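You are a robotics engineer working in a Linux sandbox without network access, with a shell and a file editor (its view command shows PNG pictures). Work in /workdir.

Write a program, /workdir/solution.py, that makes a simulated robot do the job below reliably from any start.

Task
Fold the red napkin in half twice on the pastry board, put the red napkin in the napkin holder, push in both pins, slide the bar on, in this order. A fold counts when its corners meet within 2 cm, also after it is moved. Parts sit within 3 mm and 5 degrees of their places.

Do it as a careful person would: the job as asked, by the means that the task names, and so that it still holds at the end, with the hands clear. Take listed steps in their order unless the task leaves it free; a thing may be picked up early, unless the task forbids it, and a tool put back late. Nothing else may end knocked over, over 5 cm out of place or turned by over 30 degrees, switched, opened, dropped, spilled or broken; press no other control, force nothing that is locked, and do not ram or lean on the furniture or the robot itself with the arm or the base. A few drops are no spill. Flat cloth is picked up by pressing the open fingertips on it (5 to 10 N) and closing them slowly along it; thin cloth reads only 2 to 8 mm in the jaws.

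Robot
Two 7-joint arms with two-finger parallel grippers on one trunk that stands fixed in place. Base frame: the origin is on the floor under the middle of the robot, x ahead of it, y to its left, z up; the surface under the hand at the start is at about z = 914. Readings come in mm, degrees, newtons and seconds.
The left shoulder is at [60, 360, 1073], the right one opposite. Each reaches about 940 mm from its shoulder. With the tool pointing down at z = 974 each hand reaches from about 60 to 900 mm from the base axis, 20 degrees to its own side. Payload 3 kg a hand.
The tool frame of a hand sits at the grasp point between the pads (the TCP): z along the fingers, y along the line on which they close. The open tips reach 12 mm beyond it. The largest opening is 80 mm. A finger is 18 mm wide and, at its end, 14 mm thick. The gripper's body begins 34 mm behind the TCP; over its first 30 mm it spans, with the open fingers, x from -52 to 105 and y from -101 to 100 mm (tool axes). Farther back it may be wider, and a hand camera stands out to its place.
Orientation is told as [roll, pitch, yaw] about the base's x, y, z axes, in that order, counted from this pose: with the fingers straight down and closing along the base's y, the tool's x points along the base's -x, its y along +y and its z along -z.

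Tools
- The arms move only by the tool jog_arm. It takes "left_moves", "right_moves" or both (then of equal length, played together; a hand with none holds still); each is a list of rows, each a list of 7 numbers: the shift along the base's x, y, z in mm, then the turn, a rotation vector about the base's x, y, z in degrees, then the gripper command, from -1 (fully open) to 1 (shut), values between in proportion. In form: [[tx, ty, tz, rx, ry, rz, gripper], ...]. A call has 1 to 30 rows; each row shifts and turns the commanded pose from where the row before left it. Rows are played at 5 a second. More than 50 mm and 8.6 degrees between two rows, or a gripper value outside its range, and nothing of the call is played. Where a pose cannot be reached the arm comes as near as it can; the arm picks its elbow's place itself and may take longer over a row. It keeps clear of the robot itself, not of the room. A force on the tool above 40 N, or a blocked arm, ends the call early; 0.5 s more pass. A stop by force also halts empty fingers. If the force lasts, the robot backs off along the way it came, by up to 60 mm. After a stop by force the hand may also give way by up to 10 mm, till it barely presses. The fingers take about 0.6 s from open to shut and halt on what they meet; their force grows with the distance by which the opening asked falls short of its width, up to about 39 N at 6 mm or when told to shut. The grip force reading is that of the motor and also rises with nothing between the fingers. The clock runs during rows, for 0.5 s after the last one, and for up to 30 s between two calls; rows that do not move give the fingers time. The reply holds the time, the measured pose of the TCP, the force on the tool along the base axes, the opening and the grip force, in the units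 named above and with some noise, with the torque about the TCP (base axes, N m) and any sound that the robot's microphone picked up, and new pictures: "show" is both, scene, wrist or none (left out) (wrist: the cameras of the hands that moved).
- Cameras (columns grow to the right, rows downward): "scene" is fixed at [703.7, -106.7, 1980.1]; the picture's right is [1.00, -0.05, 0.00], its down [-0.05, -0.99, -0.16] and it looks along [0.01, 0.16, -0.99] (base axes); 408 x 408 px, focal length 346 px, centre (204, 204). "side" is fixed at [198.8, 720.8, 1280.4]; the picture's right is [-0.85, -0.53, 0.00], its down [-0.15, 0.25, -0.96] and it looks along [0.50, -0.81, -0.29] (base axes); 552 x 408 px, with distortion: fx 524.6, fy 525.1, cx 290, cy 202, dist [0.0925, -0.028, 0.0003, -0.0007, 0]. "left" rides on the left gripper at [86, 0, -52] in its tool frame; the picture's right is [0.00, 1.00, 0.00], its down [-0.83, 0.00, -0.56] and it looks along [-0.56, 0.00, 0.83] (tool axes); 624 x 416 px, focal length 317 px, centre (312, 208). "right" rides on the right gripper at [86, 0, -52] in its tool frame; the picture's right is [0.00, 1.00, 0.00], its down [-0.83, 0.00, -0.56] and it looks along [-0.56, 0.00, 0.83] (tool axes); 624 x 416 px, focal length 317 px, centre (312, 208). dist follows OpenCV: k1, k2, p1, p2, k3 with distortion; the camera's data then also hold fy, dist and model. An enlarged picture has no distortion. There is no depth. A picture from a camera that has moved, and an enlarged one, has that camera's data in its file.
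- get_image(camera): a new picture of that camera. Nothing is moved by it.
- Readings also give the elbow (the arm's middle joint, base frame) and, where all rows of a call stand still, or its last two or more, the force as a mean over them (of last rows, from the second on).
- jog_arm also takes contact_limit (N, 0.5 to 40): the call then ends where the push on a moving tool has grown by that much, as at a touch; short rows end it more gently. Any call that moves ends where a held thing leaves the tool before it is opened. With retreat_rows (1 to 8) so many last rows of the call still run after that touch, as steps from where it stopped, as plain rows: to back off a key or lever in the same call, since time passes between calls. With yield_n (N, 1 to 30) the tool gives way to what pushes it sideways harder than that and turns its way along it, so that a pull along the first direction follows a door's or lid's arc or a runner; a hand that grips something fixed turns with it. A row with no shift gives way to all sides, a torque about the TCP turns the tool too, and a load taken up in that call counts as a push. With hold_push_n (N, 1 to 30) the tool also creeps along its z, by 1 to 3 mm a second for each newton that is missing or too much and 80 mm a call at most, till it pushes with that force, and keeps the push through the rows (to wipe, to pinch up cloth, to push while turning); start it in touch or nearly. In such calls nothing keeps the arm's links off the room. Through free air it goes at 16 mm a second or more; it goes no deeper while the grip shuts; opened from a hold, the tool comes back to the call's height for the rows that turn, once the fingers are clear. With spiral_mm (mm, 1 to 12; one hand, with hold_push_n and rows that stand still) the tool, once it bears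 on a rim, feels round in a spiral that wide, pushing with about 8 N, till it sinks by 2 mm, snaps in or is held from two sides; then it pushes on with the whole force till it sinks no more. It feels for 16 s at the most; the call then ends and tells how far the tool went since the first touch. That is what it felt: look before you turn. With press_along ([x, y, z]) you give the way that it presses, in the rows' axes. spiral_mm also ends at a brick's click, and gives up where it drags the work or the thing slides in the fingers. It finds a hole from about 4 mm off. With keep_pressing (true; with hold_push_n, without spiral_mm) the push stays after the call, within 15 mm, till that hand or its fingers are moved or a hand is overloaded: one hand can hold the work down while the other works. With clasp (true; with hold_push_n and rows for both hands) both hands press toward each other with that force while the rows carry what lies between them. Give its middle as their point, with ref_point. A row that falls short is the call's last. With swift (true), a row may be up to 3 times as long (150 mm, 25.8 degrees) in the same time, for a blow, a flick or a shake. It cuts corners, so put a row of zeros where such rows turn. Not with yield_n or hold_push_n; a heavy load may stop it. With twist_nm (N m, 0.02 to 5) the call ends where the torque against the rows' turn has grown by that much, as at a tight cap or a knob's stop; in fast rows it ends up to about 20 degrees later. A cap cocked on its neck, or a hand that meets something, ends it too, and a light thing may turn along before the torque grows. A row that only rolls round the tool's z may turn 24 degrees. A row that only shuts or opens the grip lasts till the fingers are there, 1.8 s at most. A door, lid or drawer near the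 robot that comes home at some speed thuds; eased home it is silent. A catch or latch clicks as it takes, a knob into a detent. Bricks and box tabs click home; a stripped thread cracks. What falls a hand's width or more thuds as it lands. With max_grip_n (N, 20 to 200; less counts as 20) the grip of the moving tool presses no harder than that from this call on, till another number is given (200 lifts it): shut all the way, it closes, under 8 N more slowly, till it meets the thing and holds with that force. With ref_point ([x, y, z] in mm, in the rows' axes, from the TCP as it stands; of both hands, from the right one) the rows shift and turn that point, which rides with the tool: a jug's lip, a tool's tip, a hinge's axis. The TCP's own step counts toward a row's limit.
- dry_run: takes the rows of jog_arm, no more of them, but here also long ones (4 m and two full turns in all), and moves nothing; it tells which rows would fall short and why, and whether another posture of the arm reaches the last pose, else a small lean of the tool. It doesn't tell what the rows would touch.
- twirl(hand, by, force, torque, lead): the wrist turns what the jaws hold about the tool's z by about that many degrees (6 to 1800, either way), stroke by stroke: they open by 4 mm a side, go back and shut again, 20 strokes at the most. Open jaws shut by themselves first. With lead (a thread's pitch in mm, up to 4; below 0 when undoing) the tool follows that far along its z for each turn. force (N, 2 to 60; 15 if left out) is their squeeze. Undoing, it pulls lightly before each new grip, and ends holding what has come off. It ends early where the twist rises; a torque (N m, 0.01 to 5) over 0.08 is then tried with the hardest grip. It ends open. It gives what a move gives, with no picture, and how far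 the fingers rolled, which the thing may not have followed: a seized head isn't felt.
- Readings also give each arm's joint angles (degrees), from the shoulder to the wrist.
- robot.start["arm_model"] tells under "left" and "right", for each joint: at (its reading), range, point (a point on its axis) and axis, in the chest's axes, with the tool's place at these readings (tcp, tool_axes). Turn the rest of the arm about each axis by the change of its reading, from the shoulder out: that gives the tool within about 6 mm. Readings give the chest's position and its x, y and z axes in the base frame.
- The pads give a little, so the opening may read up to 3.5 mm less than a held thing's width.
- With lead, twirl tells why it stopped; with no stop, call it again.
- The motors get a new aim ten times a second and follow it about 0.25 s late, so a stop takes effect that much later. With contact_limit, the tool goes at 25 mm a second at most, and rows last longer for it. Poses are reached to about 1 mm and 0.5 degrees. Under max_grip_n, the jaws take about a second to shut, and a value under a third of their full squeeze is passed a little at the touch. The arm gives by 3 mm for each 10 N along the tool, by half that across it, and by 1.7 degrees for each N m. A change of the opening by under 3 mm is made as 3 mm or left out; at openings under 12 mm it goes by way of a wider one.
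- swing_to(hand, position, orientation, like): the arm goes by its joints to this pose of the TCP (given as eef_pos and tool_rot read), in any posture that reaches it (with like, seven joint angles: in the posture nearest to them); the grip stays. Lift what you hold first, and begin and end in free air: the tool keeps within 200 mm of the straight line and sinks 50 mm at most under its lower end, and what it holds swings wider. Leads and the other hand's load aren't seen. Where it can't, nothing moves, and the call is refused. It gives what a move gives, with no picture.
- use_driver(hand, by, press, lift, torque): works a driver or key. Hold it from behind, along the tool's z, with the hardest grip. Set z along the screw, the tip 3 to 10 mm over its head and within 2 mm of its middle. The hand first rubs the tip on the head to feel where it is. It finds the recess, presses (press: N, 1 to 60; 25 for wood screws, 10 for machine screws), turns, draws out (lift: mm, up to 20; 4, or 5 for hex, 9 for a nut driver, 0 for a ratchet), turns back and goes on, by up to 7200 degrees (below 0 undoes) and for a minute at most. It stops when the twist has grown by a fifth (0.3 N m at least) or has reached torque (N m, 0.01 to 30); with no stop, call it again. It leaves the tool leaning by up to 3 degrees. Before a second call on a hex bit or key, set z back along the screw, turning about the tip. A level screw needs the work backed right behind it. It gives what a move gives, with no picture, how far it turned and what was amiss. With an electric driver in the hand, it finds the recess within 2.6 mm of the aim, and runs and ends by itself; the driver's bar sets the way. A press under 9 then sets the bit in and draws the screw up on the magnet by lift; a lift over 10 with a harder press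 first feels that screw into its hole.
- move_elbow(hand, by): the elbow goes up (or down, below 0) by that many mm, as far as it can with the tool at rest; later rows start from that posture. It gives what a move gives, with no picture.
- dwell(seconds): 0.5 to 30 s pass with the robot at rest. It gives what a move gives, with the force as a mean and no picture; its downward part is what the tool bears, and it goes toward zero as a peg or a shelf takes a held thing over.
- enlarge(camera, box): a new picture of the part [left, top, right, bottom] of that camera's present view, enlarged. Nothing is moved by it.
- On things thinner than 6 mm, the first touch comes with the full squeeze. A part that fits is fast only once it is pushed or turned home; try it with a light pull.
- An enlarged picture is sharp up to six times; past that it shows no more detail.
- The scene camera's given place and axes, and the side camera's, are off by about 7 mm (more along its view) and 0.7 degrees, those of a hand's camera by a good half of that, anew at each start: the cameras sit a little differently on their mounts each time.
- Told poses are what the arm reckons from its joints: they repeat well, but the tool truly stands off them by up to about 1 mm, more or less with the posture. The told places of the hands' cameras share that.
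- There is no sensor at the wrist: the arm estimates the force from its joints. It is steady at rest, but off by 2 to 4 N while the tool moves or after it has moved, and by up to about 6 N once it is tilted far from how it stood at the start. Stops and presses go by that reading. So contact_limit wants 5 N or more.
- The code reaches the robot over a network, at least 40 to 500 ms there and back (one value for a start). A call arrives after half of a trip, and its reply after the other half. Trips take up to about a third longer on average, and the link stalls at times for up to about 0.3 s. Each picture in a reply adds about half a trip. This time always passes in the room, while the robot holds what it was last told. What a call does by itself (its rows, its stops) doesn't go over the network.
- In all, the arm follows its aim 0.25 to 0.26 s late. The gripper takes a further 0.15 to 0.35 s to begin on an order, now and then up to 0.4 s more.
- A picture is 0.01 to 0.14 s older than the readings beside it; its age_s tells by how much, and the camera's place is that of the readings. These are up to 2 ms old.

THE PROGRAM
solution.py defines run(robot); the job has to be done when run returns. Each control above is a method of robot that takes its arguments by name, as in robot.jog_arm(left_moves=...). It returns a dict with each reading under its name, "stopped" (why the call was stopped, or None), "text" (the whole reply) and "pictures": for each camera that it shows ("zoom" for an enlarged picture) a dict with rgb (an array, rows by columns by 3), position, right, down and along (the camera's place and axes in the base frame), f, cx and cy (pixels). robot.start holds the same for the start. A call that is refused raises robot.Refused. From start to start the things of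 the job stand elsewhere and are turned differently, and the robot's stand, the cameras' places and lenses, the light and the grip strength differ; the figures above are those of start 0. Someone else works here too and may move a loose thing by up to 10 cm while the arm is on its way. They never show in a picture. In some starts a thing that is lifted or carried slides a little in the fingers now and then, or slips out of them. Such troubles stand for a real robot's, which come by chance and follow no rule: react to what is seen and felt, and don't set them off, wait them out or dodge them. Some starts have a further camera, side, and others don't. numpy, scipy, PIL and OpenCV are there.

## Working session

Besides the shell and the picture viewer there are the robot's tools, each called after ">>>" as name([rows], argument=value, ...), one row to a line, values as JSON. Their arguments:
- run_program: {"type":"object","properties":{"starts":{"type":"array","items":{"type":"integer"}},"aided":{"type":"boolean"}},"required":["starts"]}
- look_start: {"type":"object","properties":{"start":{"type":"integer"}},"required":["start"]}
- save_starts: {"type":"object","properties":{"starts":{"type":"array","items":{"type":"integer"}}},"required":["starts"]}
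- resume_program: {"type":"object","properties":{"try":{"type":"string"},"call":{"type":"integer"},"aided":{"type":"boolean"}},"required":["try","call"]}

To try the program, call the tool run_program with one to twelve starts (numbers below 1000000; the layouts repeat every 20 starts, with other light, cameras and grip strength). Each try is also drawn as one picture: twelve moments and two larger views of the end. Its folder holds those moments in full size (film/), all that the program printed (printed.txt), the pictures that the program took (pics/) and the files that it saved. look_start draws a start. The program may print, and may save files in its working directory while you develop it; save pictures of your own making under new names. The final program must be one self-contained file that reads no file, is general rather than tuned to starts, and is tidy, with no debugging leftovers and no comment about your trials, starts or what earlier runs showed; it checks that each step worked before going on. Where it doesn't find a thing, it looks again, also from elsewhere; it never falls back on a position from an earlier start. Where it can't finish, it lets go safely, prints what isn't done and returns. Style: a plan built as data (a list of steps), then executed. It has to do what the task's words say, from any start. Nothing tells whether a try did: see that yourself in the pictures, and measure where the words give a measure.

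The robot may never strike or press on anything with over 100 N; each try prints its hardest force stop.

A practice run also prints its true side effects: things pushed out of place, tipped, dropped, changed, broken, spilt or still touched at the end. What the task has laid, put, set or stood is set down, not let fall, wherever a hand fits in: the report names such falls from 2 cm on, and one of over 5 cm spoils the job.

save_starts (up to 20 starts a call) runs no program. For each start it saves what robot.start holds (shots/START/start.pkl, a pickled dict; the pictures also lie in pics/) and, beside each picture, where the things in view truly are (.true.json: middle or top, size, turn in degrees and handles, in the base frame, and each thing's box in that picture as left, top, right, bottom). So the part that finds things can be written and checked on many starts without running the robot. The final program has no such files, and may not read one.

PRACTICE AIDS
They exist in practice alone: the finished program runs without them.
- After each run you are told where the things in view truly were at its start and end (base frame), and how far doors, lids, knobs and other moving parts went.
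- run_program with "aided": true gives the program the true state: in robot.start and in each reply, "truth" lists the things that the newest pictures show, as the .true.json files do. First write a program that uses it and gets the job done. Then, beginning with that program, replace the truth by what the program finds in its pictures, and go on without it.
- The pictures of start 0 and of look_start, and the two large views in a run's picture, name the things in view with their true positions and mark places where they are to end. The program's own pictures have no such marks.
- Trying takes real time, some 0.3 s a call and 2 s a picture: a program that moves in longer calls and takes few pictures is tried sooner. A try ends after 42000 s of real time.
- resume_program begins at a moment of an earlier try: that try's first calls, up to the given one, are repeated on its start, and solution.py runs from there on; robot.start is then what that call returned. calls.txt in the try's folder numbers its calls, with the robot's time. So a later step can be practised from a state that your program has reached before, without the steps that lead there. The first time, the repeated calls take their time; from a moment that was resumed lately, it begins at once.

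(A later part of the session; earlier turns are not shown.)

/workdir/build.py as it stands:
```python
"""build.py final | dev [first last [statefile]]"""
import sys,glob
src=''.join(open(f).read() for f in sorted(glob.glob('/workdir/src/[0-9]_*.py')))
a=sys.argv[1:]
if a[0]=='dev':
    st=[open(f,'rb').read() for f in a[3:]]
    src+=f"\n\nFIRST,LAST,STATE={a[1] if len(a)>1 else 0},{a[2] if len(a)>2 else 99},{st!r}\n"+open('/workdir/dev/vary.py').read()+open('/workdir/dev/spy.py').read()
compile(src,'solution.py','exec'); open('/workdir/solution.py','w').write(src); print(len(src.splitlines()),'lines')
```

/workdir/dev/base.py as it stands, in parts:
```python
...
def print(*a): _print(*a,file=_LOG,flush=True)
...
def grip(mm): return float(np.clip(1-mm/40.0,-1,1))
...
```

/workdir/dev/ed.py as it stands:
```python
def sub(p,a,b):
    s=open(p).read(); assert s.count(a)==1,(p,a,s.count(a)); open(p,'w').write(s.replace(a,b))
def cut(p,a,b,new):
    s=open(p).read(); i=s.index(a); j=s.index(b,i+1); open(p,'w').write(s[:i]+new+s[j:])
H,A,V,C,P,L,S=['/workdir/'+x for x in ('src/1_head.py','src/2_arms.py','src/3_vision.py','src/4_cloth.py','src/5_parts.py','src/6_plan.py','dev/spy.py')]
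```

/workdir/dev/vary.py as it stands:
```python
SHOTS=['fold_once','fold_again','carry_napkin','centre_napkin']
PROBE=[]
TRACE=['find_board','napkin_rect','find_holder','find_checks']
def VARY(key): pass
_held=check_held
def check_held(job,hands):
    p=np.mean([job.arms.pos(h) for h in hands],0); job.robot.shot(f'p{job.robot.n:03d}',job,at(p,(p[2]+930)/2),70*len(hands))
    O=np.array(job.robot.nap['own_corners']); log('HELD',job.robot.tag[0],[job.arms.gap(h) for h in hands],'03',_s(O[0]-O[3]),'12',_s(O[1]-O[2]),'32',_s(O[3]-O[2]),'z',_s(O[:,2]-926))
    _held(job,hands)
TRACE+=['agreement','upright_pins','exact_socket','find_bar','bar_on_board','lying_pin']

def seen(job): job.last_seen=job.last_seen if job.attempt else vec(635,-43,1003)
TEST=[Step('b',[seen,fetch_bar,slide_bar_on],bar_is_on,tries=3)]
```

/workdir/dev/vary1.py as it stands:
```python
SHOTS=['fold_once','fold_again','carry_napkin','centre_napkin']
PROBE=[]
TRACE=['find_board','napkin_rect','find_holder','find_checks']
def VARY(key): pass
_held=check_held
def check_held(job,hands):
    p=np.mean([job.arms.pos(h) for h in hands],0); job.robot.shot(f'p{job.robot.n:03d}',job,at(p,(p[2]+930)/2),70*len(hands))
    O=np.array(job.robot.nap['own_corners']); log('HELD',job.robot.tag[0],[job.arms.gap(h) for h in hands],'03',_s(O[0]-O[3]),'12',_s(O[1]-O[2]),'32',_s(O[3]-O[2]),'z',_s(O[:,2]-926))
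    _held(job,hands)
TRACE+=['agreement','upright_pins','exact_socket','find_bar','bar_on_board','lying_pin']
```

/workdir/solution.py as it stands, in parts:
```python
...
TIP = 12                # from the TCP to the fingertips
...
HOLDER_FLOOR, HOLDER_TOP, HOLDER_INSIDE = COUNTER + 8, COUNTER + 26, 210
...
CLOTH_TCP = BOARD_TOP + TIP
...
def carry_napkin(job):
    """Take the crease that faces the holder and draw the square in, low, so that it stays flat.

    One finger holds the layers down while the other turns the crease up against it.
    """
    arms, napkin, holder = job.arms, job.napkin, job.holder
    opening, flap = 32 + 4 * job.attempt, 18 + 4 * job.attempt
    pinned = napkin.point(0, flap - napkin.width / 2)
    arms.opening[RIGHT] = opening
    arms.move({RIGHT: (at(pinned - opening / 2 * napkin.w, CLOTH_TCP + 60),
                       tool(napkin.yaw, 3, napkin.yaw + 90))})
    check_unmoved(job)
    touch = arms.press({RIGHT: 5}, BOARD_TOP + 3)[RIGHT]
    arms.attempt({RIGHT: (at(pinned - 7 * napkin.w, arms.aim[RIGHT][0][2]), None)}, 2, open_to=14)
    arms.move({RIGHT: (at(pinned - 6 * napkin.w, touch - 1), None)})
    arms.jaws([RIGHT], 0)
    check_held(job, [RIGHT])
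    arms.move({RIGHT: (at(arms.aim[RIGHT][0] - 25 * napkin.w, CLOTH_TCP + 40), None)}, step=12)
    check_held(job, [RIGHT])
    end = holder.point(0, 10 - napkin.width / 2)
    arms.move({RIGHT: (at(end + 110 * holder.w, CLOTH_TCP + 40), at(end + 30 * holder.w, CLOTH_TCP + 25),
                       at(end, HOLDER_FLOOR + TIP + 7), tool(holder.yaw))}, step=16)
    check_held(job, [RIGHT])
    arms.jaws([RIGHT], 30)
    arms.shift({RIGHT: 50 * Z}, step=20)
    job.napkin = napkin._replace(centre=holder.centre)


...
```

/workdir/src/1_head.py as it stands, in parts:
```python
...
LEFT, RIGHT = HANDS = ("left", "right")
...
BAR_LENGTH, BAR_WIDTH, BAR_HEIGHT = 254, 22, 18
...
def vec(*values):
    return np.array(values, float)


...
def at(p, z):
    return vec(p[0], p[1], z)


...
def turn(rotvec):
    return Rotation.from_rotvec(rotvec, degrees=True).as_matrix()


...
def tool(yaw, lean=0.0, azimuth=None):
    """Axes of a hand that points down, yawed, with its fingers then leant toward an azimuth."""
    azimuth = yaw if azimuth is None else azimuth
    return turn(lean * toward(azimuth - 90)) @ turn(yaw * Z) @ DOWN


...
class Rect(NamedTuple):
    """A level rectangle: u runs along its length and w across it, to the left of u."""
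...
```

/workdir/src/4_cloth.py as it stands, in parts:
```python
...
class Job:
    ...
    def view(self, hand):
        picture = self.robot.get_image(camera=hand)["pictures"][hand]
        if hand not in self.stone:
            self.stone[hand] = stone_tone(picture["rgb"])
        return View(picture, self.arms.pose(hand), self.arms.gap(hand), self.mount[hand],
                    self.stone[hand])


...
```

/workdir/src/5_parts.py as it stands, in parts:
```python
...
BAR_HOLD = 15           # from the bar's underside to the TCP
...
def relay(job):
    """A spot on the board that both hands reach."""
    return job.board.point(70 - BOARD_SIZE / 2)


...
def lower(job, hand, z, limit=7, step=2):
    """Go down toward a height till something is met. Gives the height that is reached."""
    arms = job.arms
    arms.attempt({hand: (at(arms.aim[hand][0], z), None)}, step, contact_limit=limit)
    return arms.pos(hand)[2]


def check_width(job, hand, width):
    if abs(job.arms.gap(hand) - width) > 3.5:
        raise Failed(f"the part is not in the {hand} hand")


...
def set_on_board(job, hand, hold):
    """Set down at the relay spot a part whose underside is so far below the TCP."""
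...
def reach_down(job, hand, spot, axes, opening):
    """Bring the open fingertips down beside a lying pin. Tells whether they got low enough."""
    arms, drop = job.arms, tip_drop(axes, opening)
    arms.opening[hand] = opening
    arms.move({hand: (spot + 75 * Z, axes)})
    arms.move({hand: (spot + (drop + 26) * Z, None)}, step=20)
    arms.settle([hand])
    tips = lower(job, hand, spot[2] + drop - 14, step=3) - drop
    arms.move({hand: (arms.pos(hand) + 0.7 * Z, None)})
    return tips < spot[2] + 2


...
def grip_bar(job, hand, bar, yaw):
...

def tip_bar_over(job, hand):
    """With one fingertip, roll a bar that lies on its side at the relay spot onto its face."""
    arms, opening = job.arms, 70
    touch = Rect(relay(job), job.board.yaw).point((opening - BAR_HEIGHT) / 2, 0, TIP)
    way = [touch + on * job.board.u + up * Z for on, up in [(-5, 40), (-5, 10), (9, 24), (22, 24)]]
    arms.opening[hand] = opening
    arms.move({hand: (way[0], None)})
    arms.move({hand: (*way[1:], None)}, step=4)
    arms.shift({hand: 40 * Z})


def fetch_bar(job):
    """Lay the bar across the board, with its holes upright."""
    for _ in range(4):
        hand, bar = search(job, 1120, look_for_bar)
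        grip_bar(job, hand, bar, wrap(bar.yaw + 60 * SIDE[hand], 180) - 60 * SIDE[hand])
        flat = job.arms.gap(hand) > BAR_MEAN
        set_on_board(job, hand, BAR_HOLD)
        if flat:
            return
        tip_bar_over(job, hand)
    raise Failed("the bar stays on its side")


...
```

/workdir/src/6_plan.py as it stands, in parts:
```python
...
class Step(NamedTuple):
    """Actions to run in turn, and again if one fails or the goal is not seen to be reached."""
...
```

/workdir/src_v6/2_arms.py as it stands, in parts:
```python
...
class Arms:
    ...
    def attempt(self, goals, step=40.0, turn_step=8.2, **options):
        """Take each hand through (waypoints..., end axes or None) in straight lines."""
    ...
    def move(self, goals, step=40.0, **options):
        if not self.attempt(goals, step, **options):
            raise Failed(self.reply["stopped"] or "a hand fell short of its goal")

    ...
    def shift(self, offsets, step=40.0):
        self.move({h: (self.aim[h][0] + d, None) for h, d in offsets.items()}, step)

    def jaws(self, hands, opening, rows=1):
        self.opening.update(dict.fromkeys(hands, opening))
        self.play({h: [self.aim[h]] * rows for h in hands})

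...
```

```bash
cd /workdir; grep -n 'stopped' runs/046_start71/log.txt | grep -v 'as was asked\|>>' | cut -c1-260; cut -c1-150 runs/047_start71/log.txt | grep -v '>>' | head -80
```

```text
86:  #44 t=303.9/13 | l 650,21.5,939.7 r0,-12,-179 F1.1,-0.3,1.4 g27.7 {'contact_limit': 7} stopped in row 12 (left hand): the force on the tool passed its limit at 40 N (the readings are from after the stop); the commanded pose is now the measured one
195:  #118 t=433.4/9 | r 634.4,-42.4,1003.4 r-0,-0,92 F-0.4,-0.2,-1.9 g0.0  stopped in row 4 (right hand): the held thing left the tool; the commanded pose is now the measured one
197:FAIL slide_bar_on Failed('stopped in row 4 (right hand): the held thing left the tool; the commanded pose is now the measured one') 
      T red napkin 755,-217,925 755,-218,924 760,-221,923 759,-219,925 top 933.0 open 0.26
      T pastry board 748,23,926 y-90.0
      T napkin holder 690,-300,922 y0.0
      T weight bar 641,20,935 y-90.0 t0; 
      T brass pin 599,-121,930 y15.0 t90; 806,-300,950 y-105.0 t0; 
      T pin block 621,397,924 y-19.0 t0; 
      T bottle stopper 661,253,924 y-174.0 t81; 
STEP b call 0
ACT bar_is_on
  #1 t=434.4/7 | l 600.5,330,1090.4 r0,0,-90 F0.4,-0.2,-0.6 g80.0 | r 689.1,-330.4,1096.3 r0,0,90 F-1,-0.7,-1.3 g80.0  
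    view v002_bar_is_on_r
GOAL bar_is_on False [682,-291 yaw 2.0 137x129]
ACT seen
ACT fetch_bar
  #3 t=437.3/10 | l 700.6,130,1130.6 r0,0,-90 F0.6,0.1,0.4 g80.0 | r 699.7,-130.4,1129.9 r0,0,90 F-1.1,-0.9,-2.3 g80.0  
    view v004_fetch_bar_l
    view v005_fetch_bar_r
    = find_board [746.5,22 yaw 0.0 350x350]
  #6 t=441.7/10 | l 601.1,328.5,1090 r0,0,-90 F0,-0.2,0.1 g80.0 | r 635.4,-44.9,1120.1 r0,0,90 F-2.2,-0.1,-0.5 g80.0  
    view v007_fetch_bar_r
    = find_bar [640.5,20 yaw -89.3 254x22]
  #8 t=447.1/12 | r 610.5,18.8,1050.7 r0,0,1 F-0.2,0.6,-0.2 g80.0  
    view v009_fetch_bar_r
    = find_bar [641,19.5 yaw -89.3 254x22]
  #10 t=451.6/15 | r 641.5,19.7,985.5 r-0,0,91 F-1.2,-0.1,0.7 g32.1  
  #11 t=452.6/4 | r 641.5,19.6,963.9 r0,0,91 F0,-0.6,-0.4 g32.1  
  #12 t=453.7/4 | r 641.1,18.6,962.6 r-0,0,91 F-0.1,-0.1,0.1 g32.1  
  #13 t=454.7/4 | r 640.9,20.6,963.3 r-0,0,91 F-0.3,-0.3,-0.9 g32.1  
  #14 t=455.8/3 | r 641.2,19,963.2 r0,-0,91 F-0.3,-0.7,-1.3 g32.1  
  #15 t=457.6/6 | r 640.8,18.6,939.3 r0,-0,91 F-0.4,0.8,0.4 g32.1 {'contact_limit': 10} 
  #16 t=459.1/8 | r 641,18.4,939.5 r0,-0,91 F-0.4,0.5,0.8 g21.9  
  #17 t=460.3/9 | r 641.1,18.8,962.6 r0,-0,91 F-0.5,-1.9,-3.3 g21.9  
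  #18 t=461.4/7 | r 641.4,21.4,962.7 r0,-0,90 F0.5,-1.6,-3.1 g21.9  
  #19 t=462.4/6 | r 641.4,21.5,949.9 r0,-0,90 F0.6,-1.7,-3.1 g21.9  
  #20 t=464.9/17 | r 642,21.1,939.5 r0,-0,90 F-1,-0.3,-2.5 g21.9 {'contact_limit': 8} stopped in row 8 (right hand): the force on the tool changed by 
  #21 t=466.4/7 | r 642.1,21.2,939.7 r0,-0,90 F-1.1,-0.1,-0.1 g31.9  
  #22 t=467.9/5 | r 641.8,20.9,984.8 r0,-0,90 F0.5,1.1,-0.1 g31.9  
ACT slide_bar_on
  #23 t=470.4/9 | l 600.4,330.5,1090.1 r0,0,-90 F1.1,-0.4,0.5 g80.0 | r 641.7,-96.9,1040.1 r-0,0,50 F-1.2,-1.5,0 g31.9  
  #24 t=473.4/10 | r 606.2,22.3,1011.6 r-0,0,-0 F-1.8,-0.1,-0.4 g31.9  
      T weight bar 642,23,935 y-90.0 t0; 
    view v025_slide_bar_on_r
    = find_bar [641.5,22.5 yaw -89.5 254x22]
    = bar_on_board [642.5,22.6 yaw -89.8 254x22]
  #26 t=478.2/14 | r 642.6,22.5,985.5 r-0,0,90 F1,-1.3,-1.7 g31.9  
  #27 t=479.2/5 | r 642.3,23,964 r-0,0,90 F0.6,0.9,0 g31.9  
  #28 t=481.1/7 | r 642.3,22.8,940.9 r-0,0,90 F-0.2,-0.4,-1.9 g31.9 {'contact_limit': 10} 
  #29 t=482.7/8 | r 642.4,22.8,941.1 r-0,0,90 F-0.2,0.1,-2.1 g21.9  
  #30 t=484.2/8 | r 642.1,23.2,962.7 r-0,0,90 F-1.5,-1.2,-2.7 g21.9  
  #31 t=488.1/20 | r 689.3,-339.6,1003 r-0,0,90 F-0.7,-0.4,-1.9 g21.9  
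      T weight bar 690,-340,997 y-90.0 t0; 
    view v032_slide_bar_on_r
    = find_holder [689.5,-300 yaw 0.0 210x210]
    = exact_socket [573.7, -300.4, 940.0]
    = exact_socket [805.1, -300.2, 940.0]
  #33 t=491.9/16 | r 689.1,-299,1000 r-0,-0,180 F-0.2,-0.9,-1.9 g21.9  
  #34 t=492.9/5 | r 689.7,-300.7,1001.2 r0,0,-180 F-0.5,-1.6,-0.8 g21.9  
  #35 t=494.0/4 | r 689.2,-299.9,1001.4 r-0,-0,-180 F-0.1,-1.2,-1.2 g21.9  
  #36 t=500.1/34 | r 689.7,-300.1,955.2 r-0,0,-180 F-0.8,-2.3,4 g21.9 {'contact_limit': 9} 
  #37 t=501.9/8 | r 689.5,-300.3,955.4 r-0,0,-180 F0,-2.5,-0.6 g31.9  
  #38 t=503.6/4 | r 688.6,-300.1,1011.3 r-0,0,-180 F-2.9,-0.5,-0.7 g31.9  
ACT bar_is_on
  #39 t=506.6/9 | l 600.4,330.6,1090.2 r0,0,-90 F0.9,-0.7,0.4 g80.0 | r 689.2,-330,1095.6 r0,-0,90 F-0.7,0.5,-1.4 g80.0  
      T weight bar 689,-301,949 y0.0 t0; 
    view v040_bar_is_on_r
GOAL bar_is_on True [682,-291 yaw 2.0 137x129]
END real 321
```

```bash
cd /workdir && python3 - <<'EOF'
exec(open('dev/ed.py').read())
sub(P,'tips = lower(job, hand, spot[2] + drop - 14, step=3) - drop','tips = lower(job, hand, spot[2] + drop - 12) - drop')
EOF
(cat dev/vary1.py; cat <<'EOF'
def spill(job):
    a=job.arms; grip_bar(job,RIGHT,Rect(vec(641,20,926),-90),90)
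    a.move({RIGHT:(vec(660,0,1020),None)}); a.move({RIGHT:(vec(660,0,1014),tool(90,65,0))}); a.jaws([RIGHT],60)
    a.move({RIGHT:(vec(660,0,1060),tool(90))})
def seen(job): job.last_seen=job.last_seen if job.attempt else vec(650,-43,1003)
TEST=[Step('s',[spill],tries=1),Step('b',[seen,fetch_bar],tries=1)]
EOF
) > dev/vary.py; python3 build.py dev 0 9 runs/046_start71/state_122.pkl
```

```text
1418 lines
```

>>> resume_program(try="046_start71", call=271, aided=true)

```text
start 71: the program ran to its end; ended at 616 s after 108 calls; force stops 0; side effects: none; picture: runs/048_start71/film.png
truly, at the start (base frame, mm): red napkin middle [728.0, 9.0, 928.0], its own corners [[563.0, 133.0, 927.0], [596.0, -146.0, 927.0], [892.0, -120.0, 927.0], [858.0, 172.0, 927.0]], 98% lying open; pastry board top [736.0, 25.0, 926.0], turned -88.0 degrees; napkin holder top [690.0, -300.0, 922.0], turned 0.0 degrees; weight bar middle [727.0, 319.0, 923.0], turned 6.0 degrees; brass pin middle [599.0, 405.0, 946.0], turned -109.0 degrees; brass pin middle [647.0, 388.0, 946.0], turned -109.0 degrees; pin block middle [623.0, 396.0, 924.0], turned -19.0 degrees; bottle stopper middle [661.0, 253.0, 924.0], turned -174.0 degrees; pastry board middle [736.0, 25.0, 920.0], turned -88.0 degrees; napkin holder middle [690.0, -300.0, 927.0], turned 0.0 degrees
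truly, at the end (base frame, mm): red napkin middle [690.0, -293.0, 924.0], its own corners [[755.0, -217.0, 925.0], [755.0, -218.0, 924.0], [760.0, -221.0, 923.0], [759.0, -219.0, 925.0]], 26% lying open; pastry board top [748.0, 23.0, 926.0], turned -90.0 degrees; napkin holder top [690.0, -300.0, 922.0], turned 0.0 degrees; weight bar middle [648.0, 19.0, 937.0], turned -90.0 degrees; brass pin middle [599.0, -121.0, 930.0], turned 15.0 degrees; brass pin middle [806.0, -300.0, 950.0], turned -105.0 degrees; pastry board middle [748.0, 23.0, 920.0], turned -90.0 degrees; napkin holder middle [690.0, -300.0, 927.0], turned 0.0 degrees; bottle stopper middle [661.0, 253.0, 924.0], turned -174.0 degrees; towel drawer middle [737.0, 172.0, 787.0], slid to 0.0 (shut 0.0, open 380.0); cutlery drawer middle [736.0, -255.0, 786.0], slid to 0.0 (shut 0.0, open 380.0); pin block middle [621.0, 397.0, 924.0], turned -19.0 degrees
truly, parts that move: cutlery drawer slides from 0 (shut) to 380 (open) mm: 0 at the start, 0 to 0 on the way, 0 at the end; towel drawer slides from 0 (shut) to 380 (open) mm: 0 at the start, 0 to 0 on the way, 0 at the end; wrap drawer slides from 0 (shut) to 380 (open) mm: 0 at the start, 0 to 0 on the way, 0 at the end
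b: the bar stays on its side
Not done: b
```

```bash
cd /workdir; cut -c1-130 runs/048_start71/log.txt | grep -v '>>\|view' | tail -n +8 | head -90
```

```text
STEP s call 0
ACT spill
  #1 t=434.8/7 | r 641.2,19.9,986.1 r0,0,90 F-0.7,0.9,-1.1 g33.1  
  #2 t=435.9/2 | r 640.9,20,964.4 r0,0,90 F-1.3,-1.1,-0.9 g33.1  
  #3 t=437.9/7 | r 641.6,19.7,941.4 r0,0,90 F-3.3,-0.6,-1.3 g33.1 {'contact_limit': 10} 
  #4 t=439.3/6 | r 641.6,19.8,941.6 r0,0,90 F-2.9,-0.5,-1.8 g21.9  
  #5 t=440.6/8 | r 640.6,19.7,962.6 r0,0,90 F-1.6,-0.4,-3.2 g21.9  
  #6 t=441.9/6 | r 659.6,-0.1,1019.8 r0,0,90 F-1.3,0.3,-4 g21.9  
  #7 t=444.4/14 | r 660.4,-0.8,1013.7 r-65,-0,90 F0.2,1.5,0.2 g21.9  
  #8 t=446.0/7 | r 660.4,-0.8,1013.8 r-65,0,90 F0.9,1,1 g59.9  
  #9 t=448.6/8 | r 659.9,-0.2,1060.4 r-0,0,90 F-0.5,-0.8,-1.2 g59.9  
STEP b call 9
ACT seen
ACT fetch_bar
  #10 t=450.9/9 | l 700.2,130.2,1130.6 r0,0,-90 F1.1,0.2,0.7 g80.0 | r 701,-130.5,1130.9 r0,0,90 F-0.9,-0.7,-1.7 g80.0  
      T weight bar 692,0,937 y-90.0 t90; 
    = find_board [746.5,22 yaw 0.0 350x350]
  #13 t=454.5/6 | l 599.5,330.5,1089.6 r0,-0,-90 F0.9,-1,0.2 g80.0 | r 650.8,-43.4,1120.2 r0,0,90 F-1.5,-3.2,-0.5 g80.0  
    = find_bar [691.6,0.4 yaw 89.9 254x22]
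  #15 t=459.2/15 | r 663.1,-0.1,1050.7 r0,0,-0 F-1.5,-3.1,-0.2 g80.0  
    = find_bar [693.6,1.6 yaw -89.8 254x22]
  #17 t=464.1/15 | r 695.2,0.6,986.2 r0,0,90 F1.3,0,1.8 g31.9  
  #18 t=465.1/3 | r 695,0.7,964.2 r0,0,90 F-0.9,0.7,-1.9 g31.9  
  #19 t=466.2/3 | r 694.2,1.6,963.9 r0,-0,90 F0.2,0,-1.7 g31.9  
  #20 t=468.0/6 | r 693.4,1.6,941.1 r0,-0,90 F-1.6,0.9,-0.1 g31.9 {'contact_limit': 10} 
  #21 t=469.5/7 | r 693.5,1.7,941.1 r0,-0,90 F-1.6,1.1,-0.1 g18.1  
  #22 t=470.8/6 | r 693.5,1.6,963.3 r0,-0,90 F-0.4,0.1,-4.5 g18.1  
  #23 t=472.1/4 | r 641.7,21.8,962.4 r-0,0,90 F0.6,-0.7,-5 g18.1  
  #24 t=473.1/4 | r 641.7,22,950.7 r-0,-0,90 F-3.1,-1.2,-2.3 g18.1  
  #25 t=475.5/9 | r 642.2,22.1,941.1 r-0,-0,90 F-0.8,-0.9,-0.5 g18.1 {'contact_limit': 8} stopped in row 8 (right hand): the force
  #26 t=476.9/6 | r 642.4,22.2,941.4 r-0,-0,90 F-0.8,-1.3,1.6 g31.9  
  #27 t=478.4/3 | r 641.3,22.2,985.5 r-0,-0,90 F1.2,-0.9,-1 g31.9  
  #28 t=479.9/4 | r 661.6,21.5,978.3 r-0,-0,90 F-0.3,1.7,0.1 g69.9  
  #29 t=484.2/17 | r 688.8,21.9,961.8 r-0,-0,90 F-1.5,-1.4,0 g69.9  
  #30 t=485.6/5 | r 688.7,21.7,1001.9 r-0,-0,90 F-0.5,-1.2,-0.5 g69.9  
  #31 t=487.6/5 | l 700,130.7,1129.4 r-0,0,-90 F0.3,0.8,-0.8 g80.0 | r 699.4,-129.9,1129.1 r-0,-0,90 F-0.9,0.6,-1.2 g80.0  
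      T weight bar 648,21,937 y-90.0 t90; 
    = find_board [746.5,22.5 yaw 0.0 350x350]
  #34 t=491.1/6 | l 640.3,22.9,1120.4 r0,0,-90 F1,0.1,0.6 g80.0 | r 599,-329.9,1089.5 r-0,-0,90 F-0.7,-1.1,-0.3 g80.0  
  #36 t=494.3/8 | l 678.8,120.2,1119.8 r0,-0,-90 F1.5,-1.3,0.3 g80.0 | r 599.1,-329.7,1089.1 r-0,-0,90 F-0.9,-0.7,-0.1 g80.0  
    = find_bar [647,22.5 yaw -89.7 254x22]
  #38 t=499.3/14 | l 615.4,23.8,1050.3 r0,0,0 F1.5,-0.2,1.7 g80.0  
    = find_bar [648.2,23.7 yaw -89.9 254x22]
  #40 t=504.1/16 | l 646.8,24.5,986.1 r0,0,-90 F0.7,-0.2,-0.7 g31.5  
  #41 t=505.1/3 | l 646.7,24.1,964.1 r0,0,-90 F-0.1,-1.4,0.5 g31.5  
  #42 t=506.1/4 | l 648.2,24.5,964 r-0,-0,-90 F-0.1,-1.7,0.2 g31.5  
  #43 t=507.2/4 | l 648.2,23.3,963.8 r0,0,-90 F0.3,-1,0.5 g31.5  
  #44 t=508.3/2 | l 648.5,23.1,964.2 r0,0,-90 F0.1,-0.7,0.5 g31.5  
  #45 t=510.1/4 | l 648.2,23.3,940.6 r0,0,-90 F0.5,-0.8,2.1 g31.5 {'contact_limit': 10} 
  #46 t=511.6/4 | l 648.1,23.4,940.7 r0,0,-90 F0.3,-0.8,2.2 g18.1  
  #47 t=512.9/6 | l 648.4,23.4,962.9 r-0,0,-90 F0.8,-1.3,-2.9 g18.1  
  #48 t=513.9/5 | l 642,22.4,962.5 r-0,0,-90 F1.8,-0.5,-2.7 g18.1  
  #49 t=515.0/4 | l 642.1,22.4,950 r0,0,-90 F0.4,-0.4,-1.5 g18.1  
  #50 t=517.5/13 | l 642.3,22.7,940.6 r-0,0,-90 F0.1,-1.3,-1.8 g18.1 {'contact_limit': 8} stopped in row 8 (left hand): the force 
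  #51 t=519.0/7 | l 642.4,22.6,940.7 r0,0,-90 F0.1,-1.2,0.4 g31.9  
  #52 t=520.5/6 | l 641.8,22.2,985 r0,0,-90 F0.4,-0.9,-1.3 g31.9  
  #53 t=522.0/6 | l 661.5,22.3,978 r-0,0,-90 F0.7,0.3,-0.8 g69.9  
  #54 t=526.2/13 | l 688.6,22.5,960.9 r-0,0,-90 F0.5,-0.4,1 g69.9  
  #55 t=527.5/4 | l 688.7,22.4,1001.4 r-0,0,-90 F-0.2,0.4,-1.5 g69.9  
  #56 t=530.4/10 | l 699.8,128.7,1129.1 r-0,-0,-90 F0.5,0,1 g80.0 | r 698.9,-129.8,1129.3 r-0,-0,90 F-1.7,-1.5,-1.7 g80.0  
      T weight bar 648,20,937 y-90.0 t90; 
    = find_board [746.5,22.5 yaw 0.0 350x350]
  #59 t=534.0/10 | l 640.7,21.7,1118.5 r-0,-0,-90 F0.5,0.4,-0.1 g80.0 | r 599,-330,1089.6 r-0,-0,90 F-1.2,-0.7,-0.4 g80.0  
  #61 t=537.2/9 | l 679.3,119.7,1119.1 r-0,-0,-90 F0.4,-2.3,0.2 g80.0 | r 599.1,-329.5,1089.2 r-0,-0,90 F-0.7,-2.1,0.3 g80.0  
    = find_bar [646.3,22.2 yaw -89.5 254x22]
  #63 t=542.3/17 | l 615.9,21.3,1049.6 r0,-0,0 F1.1,-0.2,0.4 g80.0  
    = find_bar [648.9,22.7 yaw -89.8 254x22]
  #65 t=547.2/14 | l 648.1,22,984.3 r-0,0,-90 F0.5,0,0.7 g31.9  
  #66 t=549.0/6 | l 648,23,962.9 r-0,0,-90 F0.6,-2.1,0.5 g31.9  
  #67 t=550.1/4 | l 649,22.3,962.8 r-0,0,-90 F0.2,-1.6,0.6 g31.9  
  #68 t=551.1/4 | l 648.8,22.7,965 r0,-0,-90 F0.5,-1,0.2 g31.9  
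  #69 t=552.2/4 | l 648.9,22.6,963.9 r-0,0,-90 F0.5,-1.5,0.9 g31.9  
  #70 t=554.0/6 | l 648.9,22.5,940.8 r-0,0,-90 F0.9,-0.1,1 g31.9 {'contact_limit': 10} 
  #71 t=555.5/7 | l 649,22.5,941 r-0,0,-90 F0.6,-0.2,0.9 g18.1  
  #72 t=556.7/7 | l 648.7,23,963.2 r-0,0,-90 F0.7,-0.4,-3.4 g18.1  
  #73 t=557.7/5 | l 641.2,22.6,962.2 r-0,0,-90 F1.9,0.1,-3 g18.1  
  #74 t=558.8/5 | l 641.5,22.6,949.8 r-0,0,-90 F1.6,-0.5,-1.4 g18.1  
  #75 t=561.3/15 | l 641.6,22.8,941 r-0,0,-90 F1.2,-0.9,-0.3 g18.1 {'contact_limit': 8} stopped in row 8 (left hand): the force on
  #76 t=562.7/7 | l 641.8,22.7,941.2 r-0,0,-90 F1.2,-0.9,2.1 g31.9  
  #77 t=564.2/6 | l 641.4,22.8,985.4 r-0,0,-90 F0.4,-1.4,0.9 g31.9  
  #78 t=565.7/5 | l 662.5,22.3,977.2 r-0,0,-90 F0.7,-0.3,0.5 g69.9  
  #79 t=570.0/12 | l 689.1,22.5,961.3 r-0,0,-90 F0,-0.2,0.7 g69.9  
  #80 t=571.2/3 | l 689.4,22.4,1001 r-0,0,-90 F0.2,-0.4,-0.6 g69.9  
  #81 t=573.3/5 | l 700.3,129.4,1129.4 r-0,-0,-90 F1.1,-2.7,-0.3 g80.0 | r 699,-130.3,1129.6 r-0,0,90 F-0.4,-0.8,-0.4 g80.0  
      T weight bar 650,20,937 y-90.0 t90; 
    = find_board [746.5,22 yaw 0.0 350x350]
  #84 t=576.8/7 | l 641.8,22.9,1118.4 r-0,0,-90 F2.2,-1.2,1 g80.0 | r 598.8,-329.9,1089.1 r-0,-0,90 F0,1.6,-1.1 g80.0  
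  #86 t=580.1/8 | l 679.5,119.1,1119.9 r-0,-0,-90 F-0.5,-1.2,0 g80.0 | r 599.1,-329.8,1089.4 r-0,-0,90 F-0.8,0.8,-1.5 g80.0  
    = find_bar [648,21 yaw -89.6 254x22]
  #88 t=585.2/13 | l 617.4,19.9,1049.5 r0,0,0 F1.5,-0.8,-0.6 g80.0  
```

```bash
cd /workdir && python3 - <<'EOF'
exec(open('dev/ed.py').read())
cut(P,'def tip_bar_over','def fetch_bar','''def tip_bar_over(job, hand):
    """Tilt a bar that lies on its side at the relay spot, then let one finger nudge it over."""
    arms, board, lean = job.arms, job.board, 31
    edge = relay(job) - BAR_HEIGHT / 2 * board.u
    hold = BAR_HEIGHT / 2 * board.u + (BAR_WIDTH + 4) * Z
    arms.move({hand: (edge + hold, None)}, step=12)
    arms.jaws([hand], 0)
    check_width(job, hand, BAR_HEIGHT)
    tilts = [turn(-angle * board.w) for angle in (lean / 2, lean)]
    arms.move({hand: (*[edge + Z + tilt @ hold for tilt in tilts], tilts[-1] @ arms.aim[hand][1])})
    arms.attempt({hand: (arms.aim[hand][0] - 14 * board.u, None)}, step=2, open_to=32)
    arms.shift({hand: 40 * Z - 25 * board.u}, step=6)


''')
EOF
grep -n 'def play' -A12 src/2_arms.py | tail -5
```

```text
36-        self.opening.update({h: open_to or self.opening[h] for h in paths})
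37-        for first in range(0, count, 30):
38-            moves = {}
39-            for hand, path in paths.items():
40-                poses = [self.aim[hand]] + path[first:first + 30]
```

```bash
cd /workdir && python3 - <<'EOF'
exec(open('dev/ed.py').read())
cut(P,'def tip_bar_over','def fetch_bar','''def tip_bar_over(job, hand):
    """Tilt a bar that lies on its side at the relay spot, then nudge it over in a loose grip."""
    arms, board = job.arms, job.board
    edge = relay(job) - BAR_HEIGHT / 2 * board.u
    hold = BAR_HEIGHT / 2 * board.u + (BAR_WIDTH + 3) * Z
    arms.move({hand: (edge + hold, None)}, step=12)
    arms.jaws([hand], 0)
    check_width(job, hand, BAR_HEIGHT)
    tilts = [turn(-angle * board.w) for angle in (14, 28)]
    arms.move({hand: (*[edge + tilt @ hold for tilt in tilts], tilts[-1] @ arms.aim[hand][1])})
    arms.opening[hand] = BAR_HEIGHT
    arms.attempt({hand: (arms.aim[hand][0] - 24 * board.u, None)}, step=2, open_to=28)
    arms.shift({hand: 30 * Z - 25 * board.u}, step=6)


''')
EOF
(cat dev/vary1.py; cat <<'EOF'
def spill(job):
    a=job.arms; job.board=job.board._replace(centre=vec(746.5,22,926),yaw=0); grip_bar(job,RIGHT,Rect(vec(641,20,926),-90),90)
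    a.move({RIGHT:(vec(660,0,1020),None)}); a.move({RIGHT:(vec(660,0,1014),tool(90,65,0))}); a.jaws([RIGHT],60)
    a.move({RIGHT:(vec(660,0,1060),tool(90))}); job.view(RIGHT)
    b=[t for t in job.robot.last['truth'] if t['name']=='weight bar'][0]
    grip_bar(job,RIGHT,Rect(at(b['centre'],926),-90),90); set_on_board(job,RIGHT,BAR_HOLD); tip_bar_over(job,RIGHT); job.view(RIGHT)
TEST=[Step('s',[spill],tries=1)]
EOF
) > dev/vary.py; python3 build.py dev 0 9 runs/046_start71/state_122.pkl
```

```text
1423 lines
```

>>> resume_program(try="046_start71", call=271, aided=true)

```text
start 71: the program ran to its end; ended at 475 s after 27 calls; force stops 0; side effects: none; picture: runs/049_start71/film.png
truly, at the start (base frame, mm): red napkin middle [728.0, 9.0, 928.0], its own corners [[563.0, 133.0, 927.0], [596.0, -146.0, 927.0], [892.0, -120.0, 927.0], [858.0, 172.0, 927.0]], 98% lying open; pastry board top [736.0, 25.0, 926.0], turned -88.0 degrees; napkin holder top [690.0, -300.0, 922.0], turned 0.0 degrees; weight bar middle [727.0, 319.0, 923.0], turned 6.0 degrees; brass pin middle [599.0, 405.0, 946.0], turned -109.0 degrees; brass pin middle [647.0, 388.0, 946.0], turned -109.0 degrees; pin block middle [623.0, 396.0, 924.0], turned -19.0 degrees; bottle stopper middle [661.0, 253.0, 924.0], turned -174.0 degrees; pastry board middle [736.0, 25.0, 920.0], turned -88.0 degrees; napkin holder middle [690.0, -300.0, 927.0], turned 0.0 degrees
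truly, at the end (base frame, mm): red napkin middle [690.0, -293.0, 924.0], its own corners [[755.0, -217.0, 925.0], [755.0, -218.0, 924.0], [760.0, -221.0, 923.0], [759.0, -219.0, 925.0]], 26% lying open; pastry board top [748.0, 23.0, 926.0], turned -90.0 degrees; napkin holder top [690.0, -300.0, 922.0], turned 0.0 degrees; weight bar middle [623.0, 23.0, 935.0], turned -90.0 degrees; brass pin middle [599.0, -121.0, 930.0], turned 15.0 degrees; brass pin middle [806.0, -300.0, 950.0], turned -105.0 degrees; pastry board middle [748.0, 23.0, 920.0], turned -90.0 degrees; pin block middle [621.0, 397.0, 924.0], turned -19.0 degrees; bottle stopper middle [661.0, 253.0, 924.0], turned -174.0 degrees; towel drawer middle [737.0, 172.0, 787.0], slid to 0.0 (shut 0.0, open 380.0); napkin holder middle [690.0, -300.0, 927.0], turned 0.0 degrees; cutlery drawer middle [736.0, -255.0, 786.0], slid to 0.0 (shut 0.0, open 380.0); wrap drawer middle [740.0, 527.0, 789.0], slid to 0.0 (shut 0.0, open 380.0); tea towel middle [960.0, 501.0, 917.0], its own corners [[793.0, 615.0, 915.0], [795.0, 611.0, 917.0], [802.0, 612.0, 918.0], [807.0, 612.0, 920.0]], 27% lying open
truly, parts that move: cutlery drawer slides from 0 (shut) to 380 (open) mm: 0 at the start, 0 to 0 on the way, 0 at the end; towel drawer slides from 0 (shut) to 380 (open) mm: 0 at the start, 0 to 0 on the way, 0 at the end; wrap drawer slides from 0 (shut) to 380 (open) mm: 0 at the start, 0 to 0 on the way, 0 at the end
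Done.
```

```bash
cd /workdir; cut -c1-130 runs/049_start71/log.txt | grep -v '>>\|view' | tail -n 22
```

```text
  #6 t=441.9/5 | r 659.8,-0.2,1020.3 r0,0,90 F-1.2,0.3,-3.4 g21.9  
  #7 t=444.4/19 | r 660,0.2,1013 r-65,0,90 F-0.3,1.7,-0.1 g21.9  
  #8 t=445.9/6 | r 660.1,-0.4,1014 r-65,-0,90 F0.6,1.3,0.4 g59.9  
  #9 t=448.3/9 | r 659.2,-0,1061.3 r0,0,90 F-1.1,-0.7,-0.7 g59.9  
      T weight bar 693,0,937 y-91.0 t90; 
  #11 t=450.3/8 | r 693.5,-0.3,987.1 r0,0,90 F-2,-0.8,-0.2 g31.9  
  #12 t=451.4/5 | r 693.3,-0.5,964.6 r0,0,90 F-2.8,-0.9,0.9 g31.9  
  #13 t=453.2/8 | r 693.1,-0.4,941.2 r0,0,90 F0.1,0.7,0.1 g31.9 {'contact_limit': 10} 
  #14 t=454.7/7 | r 693.2,-0.5,941.4 r0,0,90 F-0.2,0.9,0.2 g18.1  
  #15 t=455.9/9 | r 693.4,-0.3,963.4 r0,0,90 F-1.3,-0.1,-3.7 g18.1  
  #16 t=457.1/9 | r 641.3,21.2,963.3 r0,0,90 F-1.6,-1.6,-2.1 g18.1  
  #17 t=458.2/7 | r 641.8,21.9,950.2 r0,0,90 F-2.5,-1.2,-3 g18.1  
  #18 t=460.8/17 | r 642,21.9,941.5 r0,0,90 F-1.7,-3.8,-2.4 g18.1 {'contact_limit': 8} stopped in row 8 (right hand): the force on
  #19 t=462.2/6 | r 642.1,22,941.7 r0,0,90 F-1.6,-3.8,0.1 g31.9  
  #20 t=463.7/3 | r 641.8,21.9,986.3 r0,0,90 F0.4,2,-0.5 g31.9  
  #21 t=465.1/3 | r 640.6,21.9,950.8 r0,0,90 F-1.2,0.5,-2.4 g31.9  
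  #22 t=466.8/6 | r 640.8,21.7,950.9 r0,0,90 F-1.4,0.6,-1.8 g17.9  
  #23 t=468.5/9 | r 628.1,22,951.9 r-28,0,90 F-0.5,-1.9,-0.8 g17.9  
  #24 t=472.5/13 | r 605,21.6,952.4 r-28,0,90 F-0.3,0.1,-2.2 g28.1  
  #25 t=474.7/4 | r 579.7,22.2,982.2 r-28,0,90 F-0.1,-0.4,0.5 g28.1  
      T weight bar 623,23,935 y-90.0 t0; 
END real 180
```

```bash
cd /workdir && python3 - <<'EOF'
exec(open('dev/ed.py').read())
sub(C,'''    arms.move({RIGHT: (at(end + 110 * holder.w, CLOTH_TCP + 40), at(end + 30 * holder.w, CLOTH_TCP + 25),
                       at(end, HOLDER_FLOOR + TIP + 7), tool(holder.yaw))}, step=16)
''','''    way = [(110, CLOTH_TCP + 40), (30, CLOTH_TCP + 25), (0, HOLDER_FLOOR + TIP + 7)]
    arms.move({RIGHT: (*[at(end + y * holder.w, z) for y, z in way], tool(holder.yaw))}, step=16)
''')
EOF
python3 build.py final; awk 'length>100' solution.py; python3 -m pyflakes solution.py 2>&1 | head; python3 - <<'EOF'
import re,ast
s=open('/workdir/solution.py').read(); t=ast.parse(s)
names=[n.name for n in ast.walk(t) if isinstance(n,(ast.FunctionDef,ast.ClassDef))]+[x.id for n in t.body if isinstance(n,ast.Assign) for tt in n.targets for x in ast.walk(tt) if isinstance(x,ast.Name)]
print([n for n in names if len(re.findall(r'\b'+n+r'\b',s))<2])
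import builtins
defined=set(names)|set(dir(builtins))|{x.id for x in ast.walk(t) if isinstance(x,ast.Name) and isinstance(x.ctx,ast.Store)}|{a.arg for a in ast.walk(t) if isinstance(a,ast.arg)}|{(a.asname or a.name) for a in ast.walk(t) if isinstance(a,ast.alias)}
print({x.id for x in ast.walk(t) if isinstance(x,ast.Name)}-defined)
EOF
rm -rf src_v7; cp -r src src_v7
```

```text
1300 lines
python3.13: No module named pyflakes
[]
{'trouble'}
```

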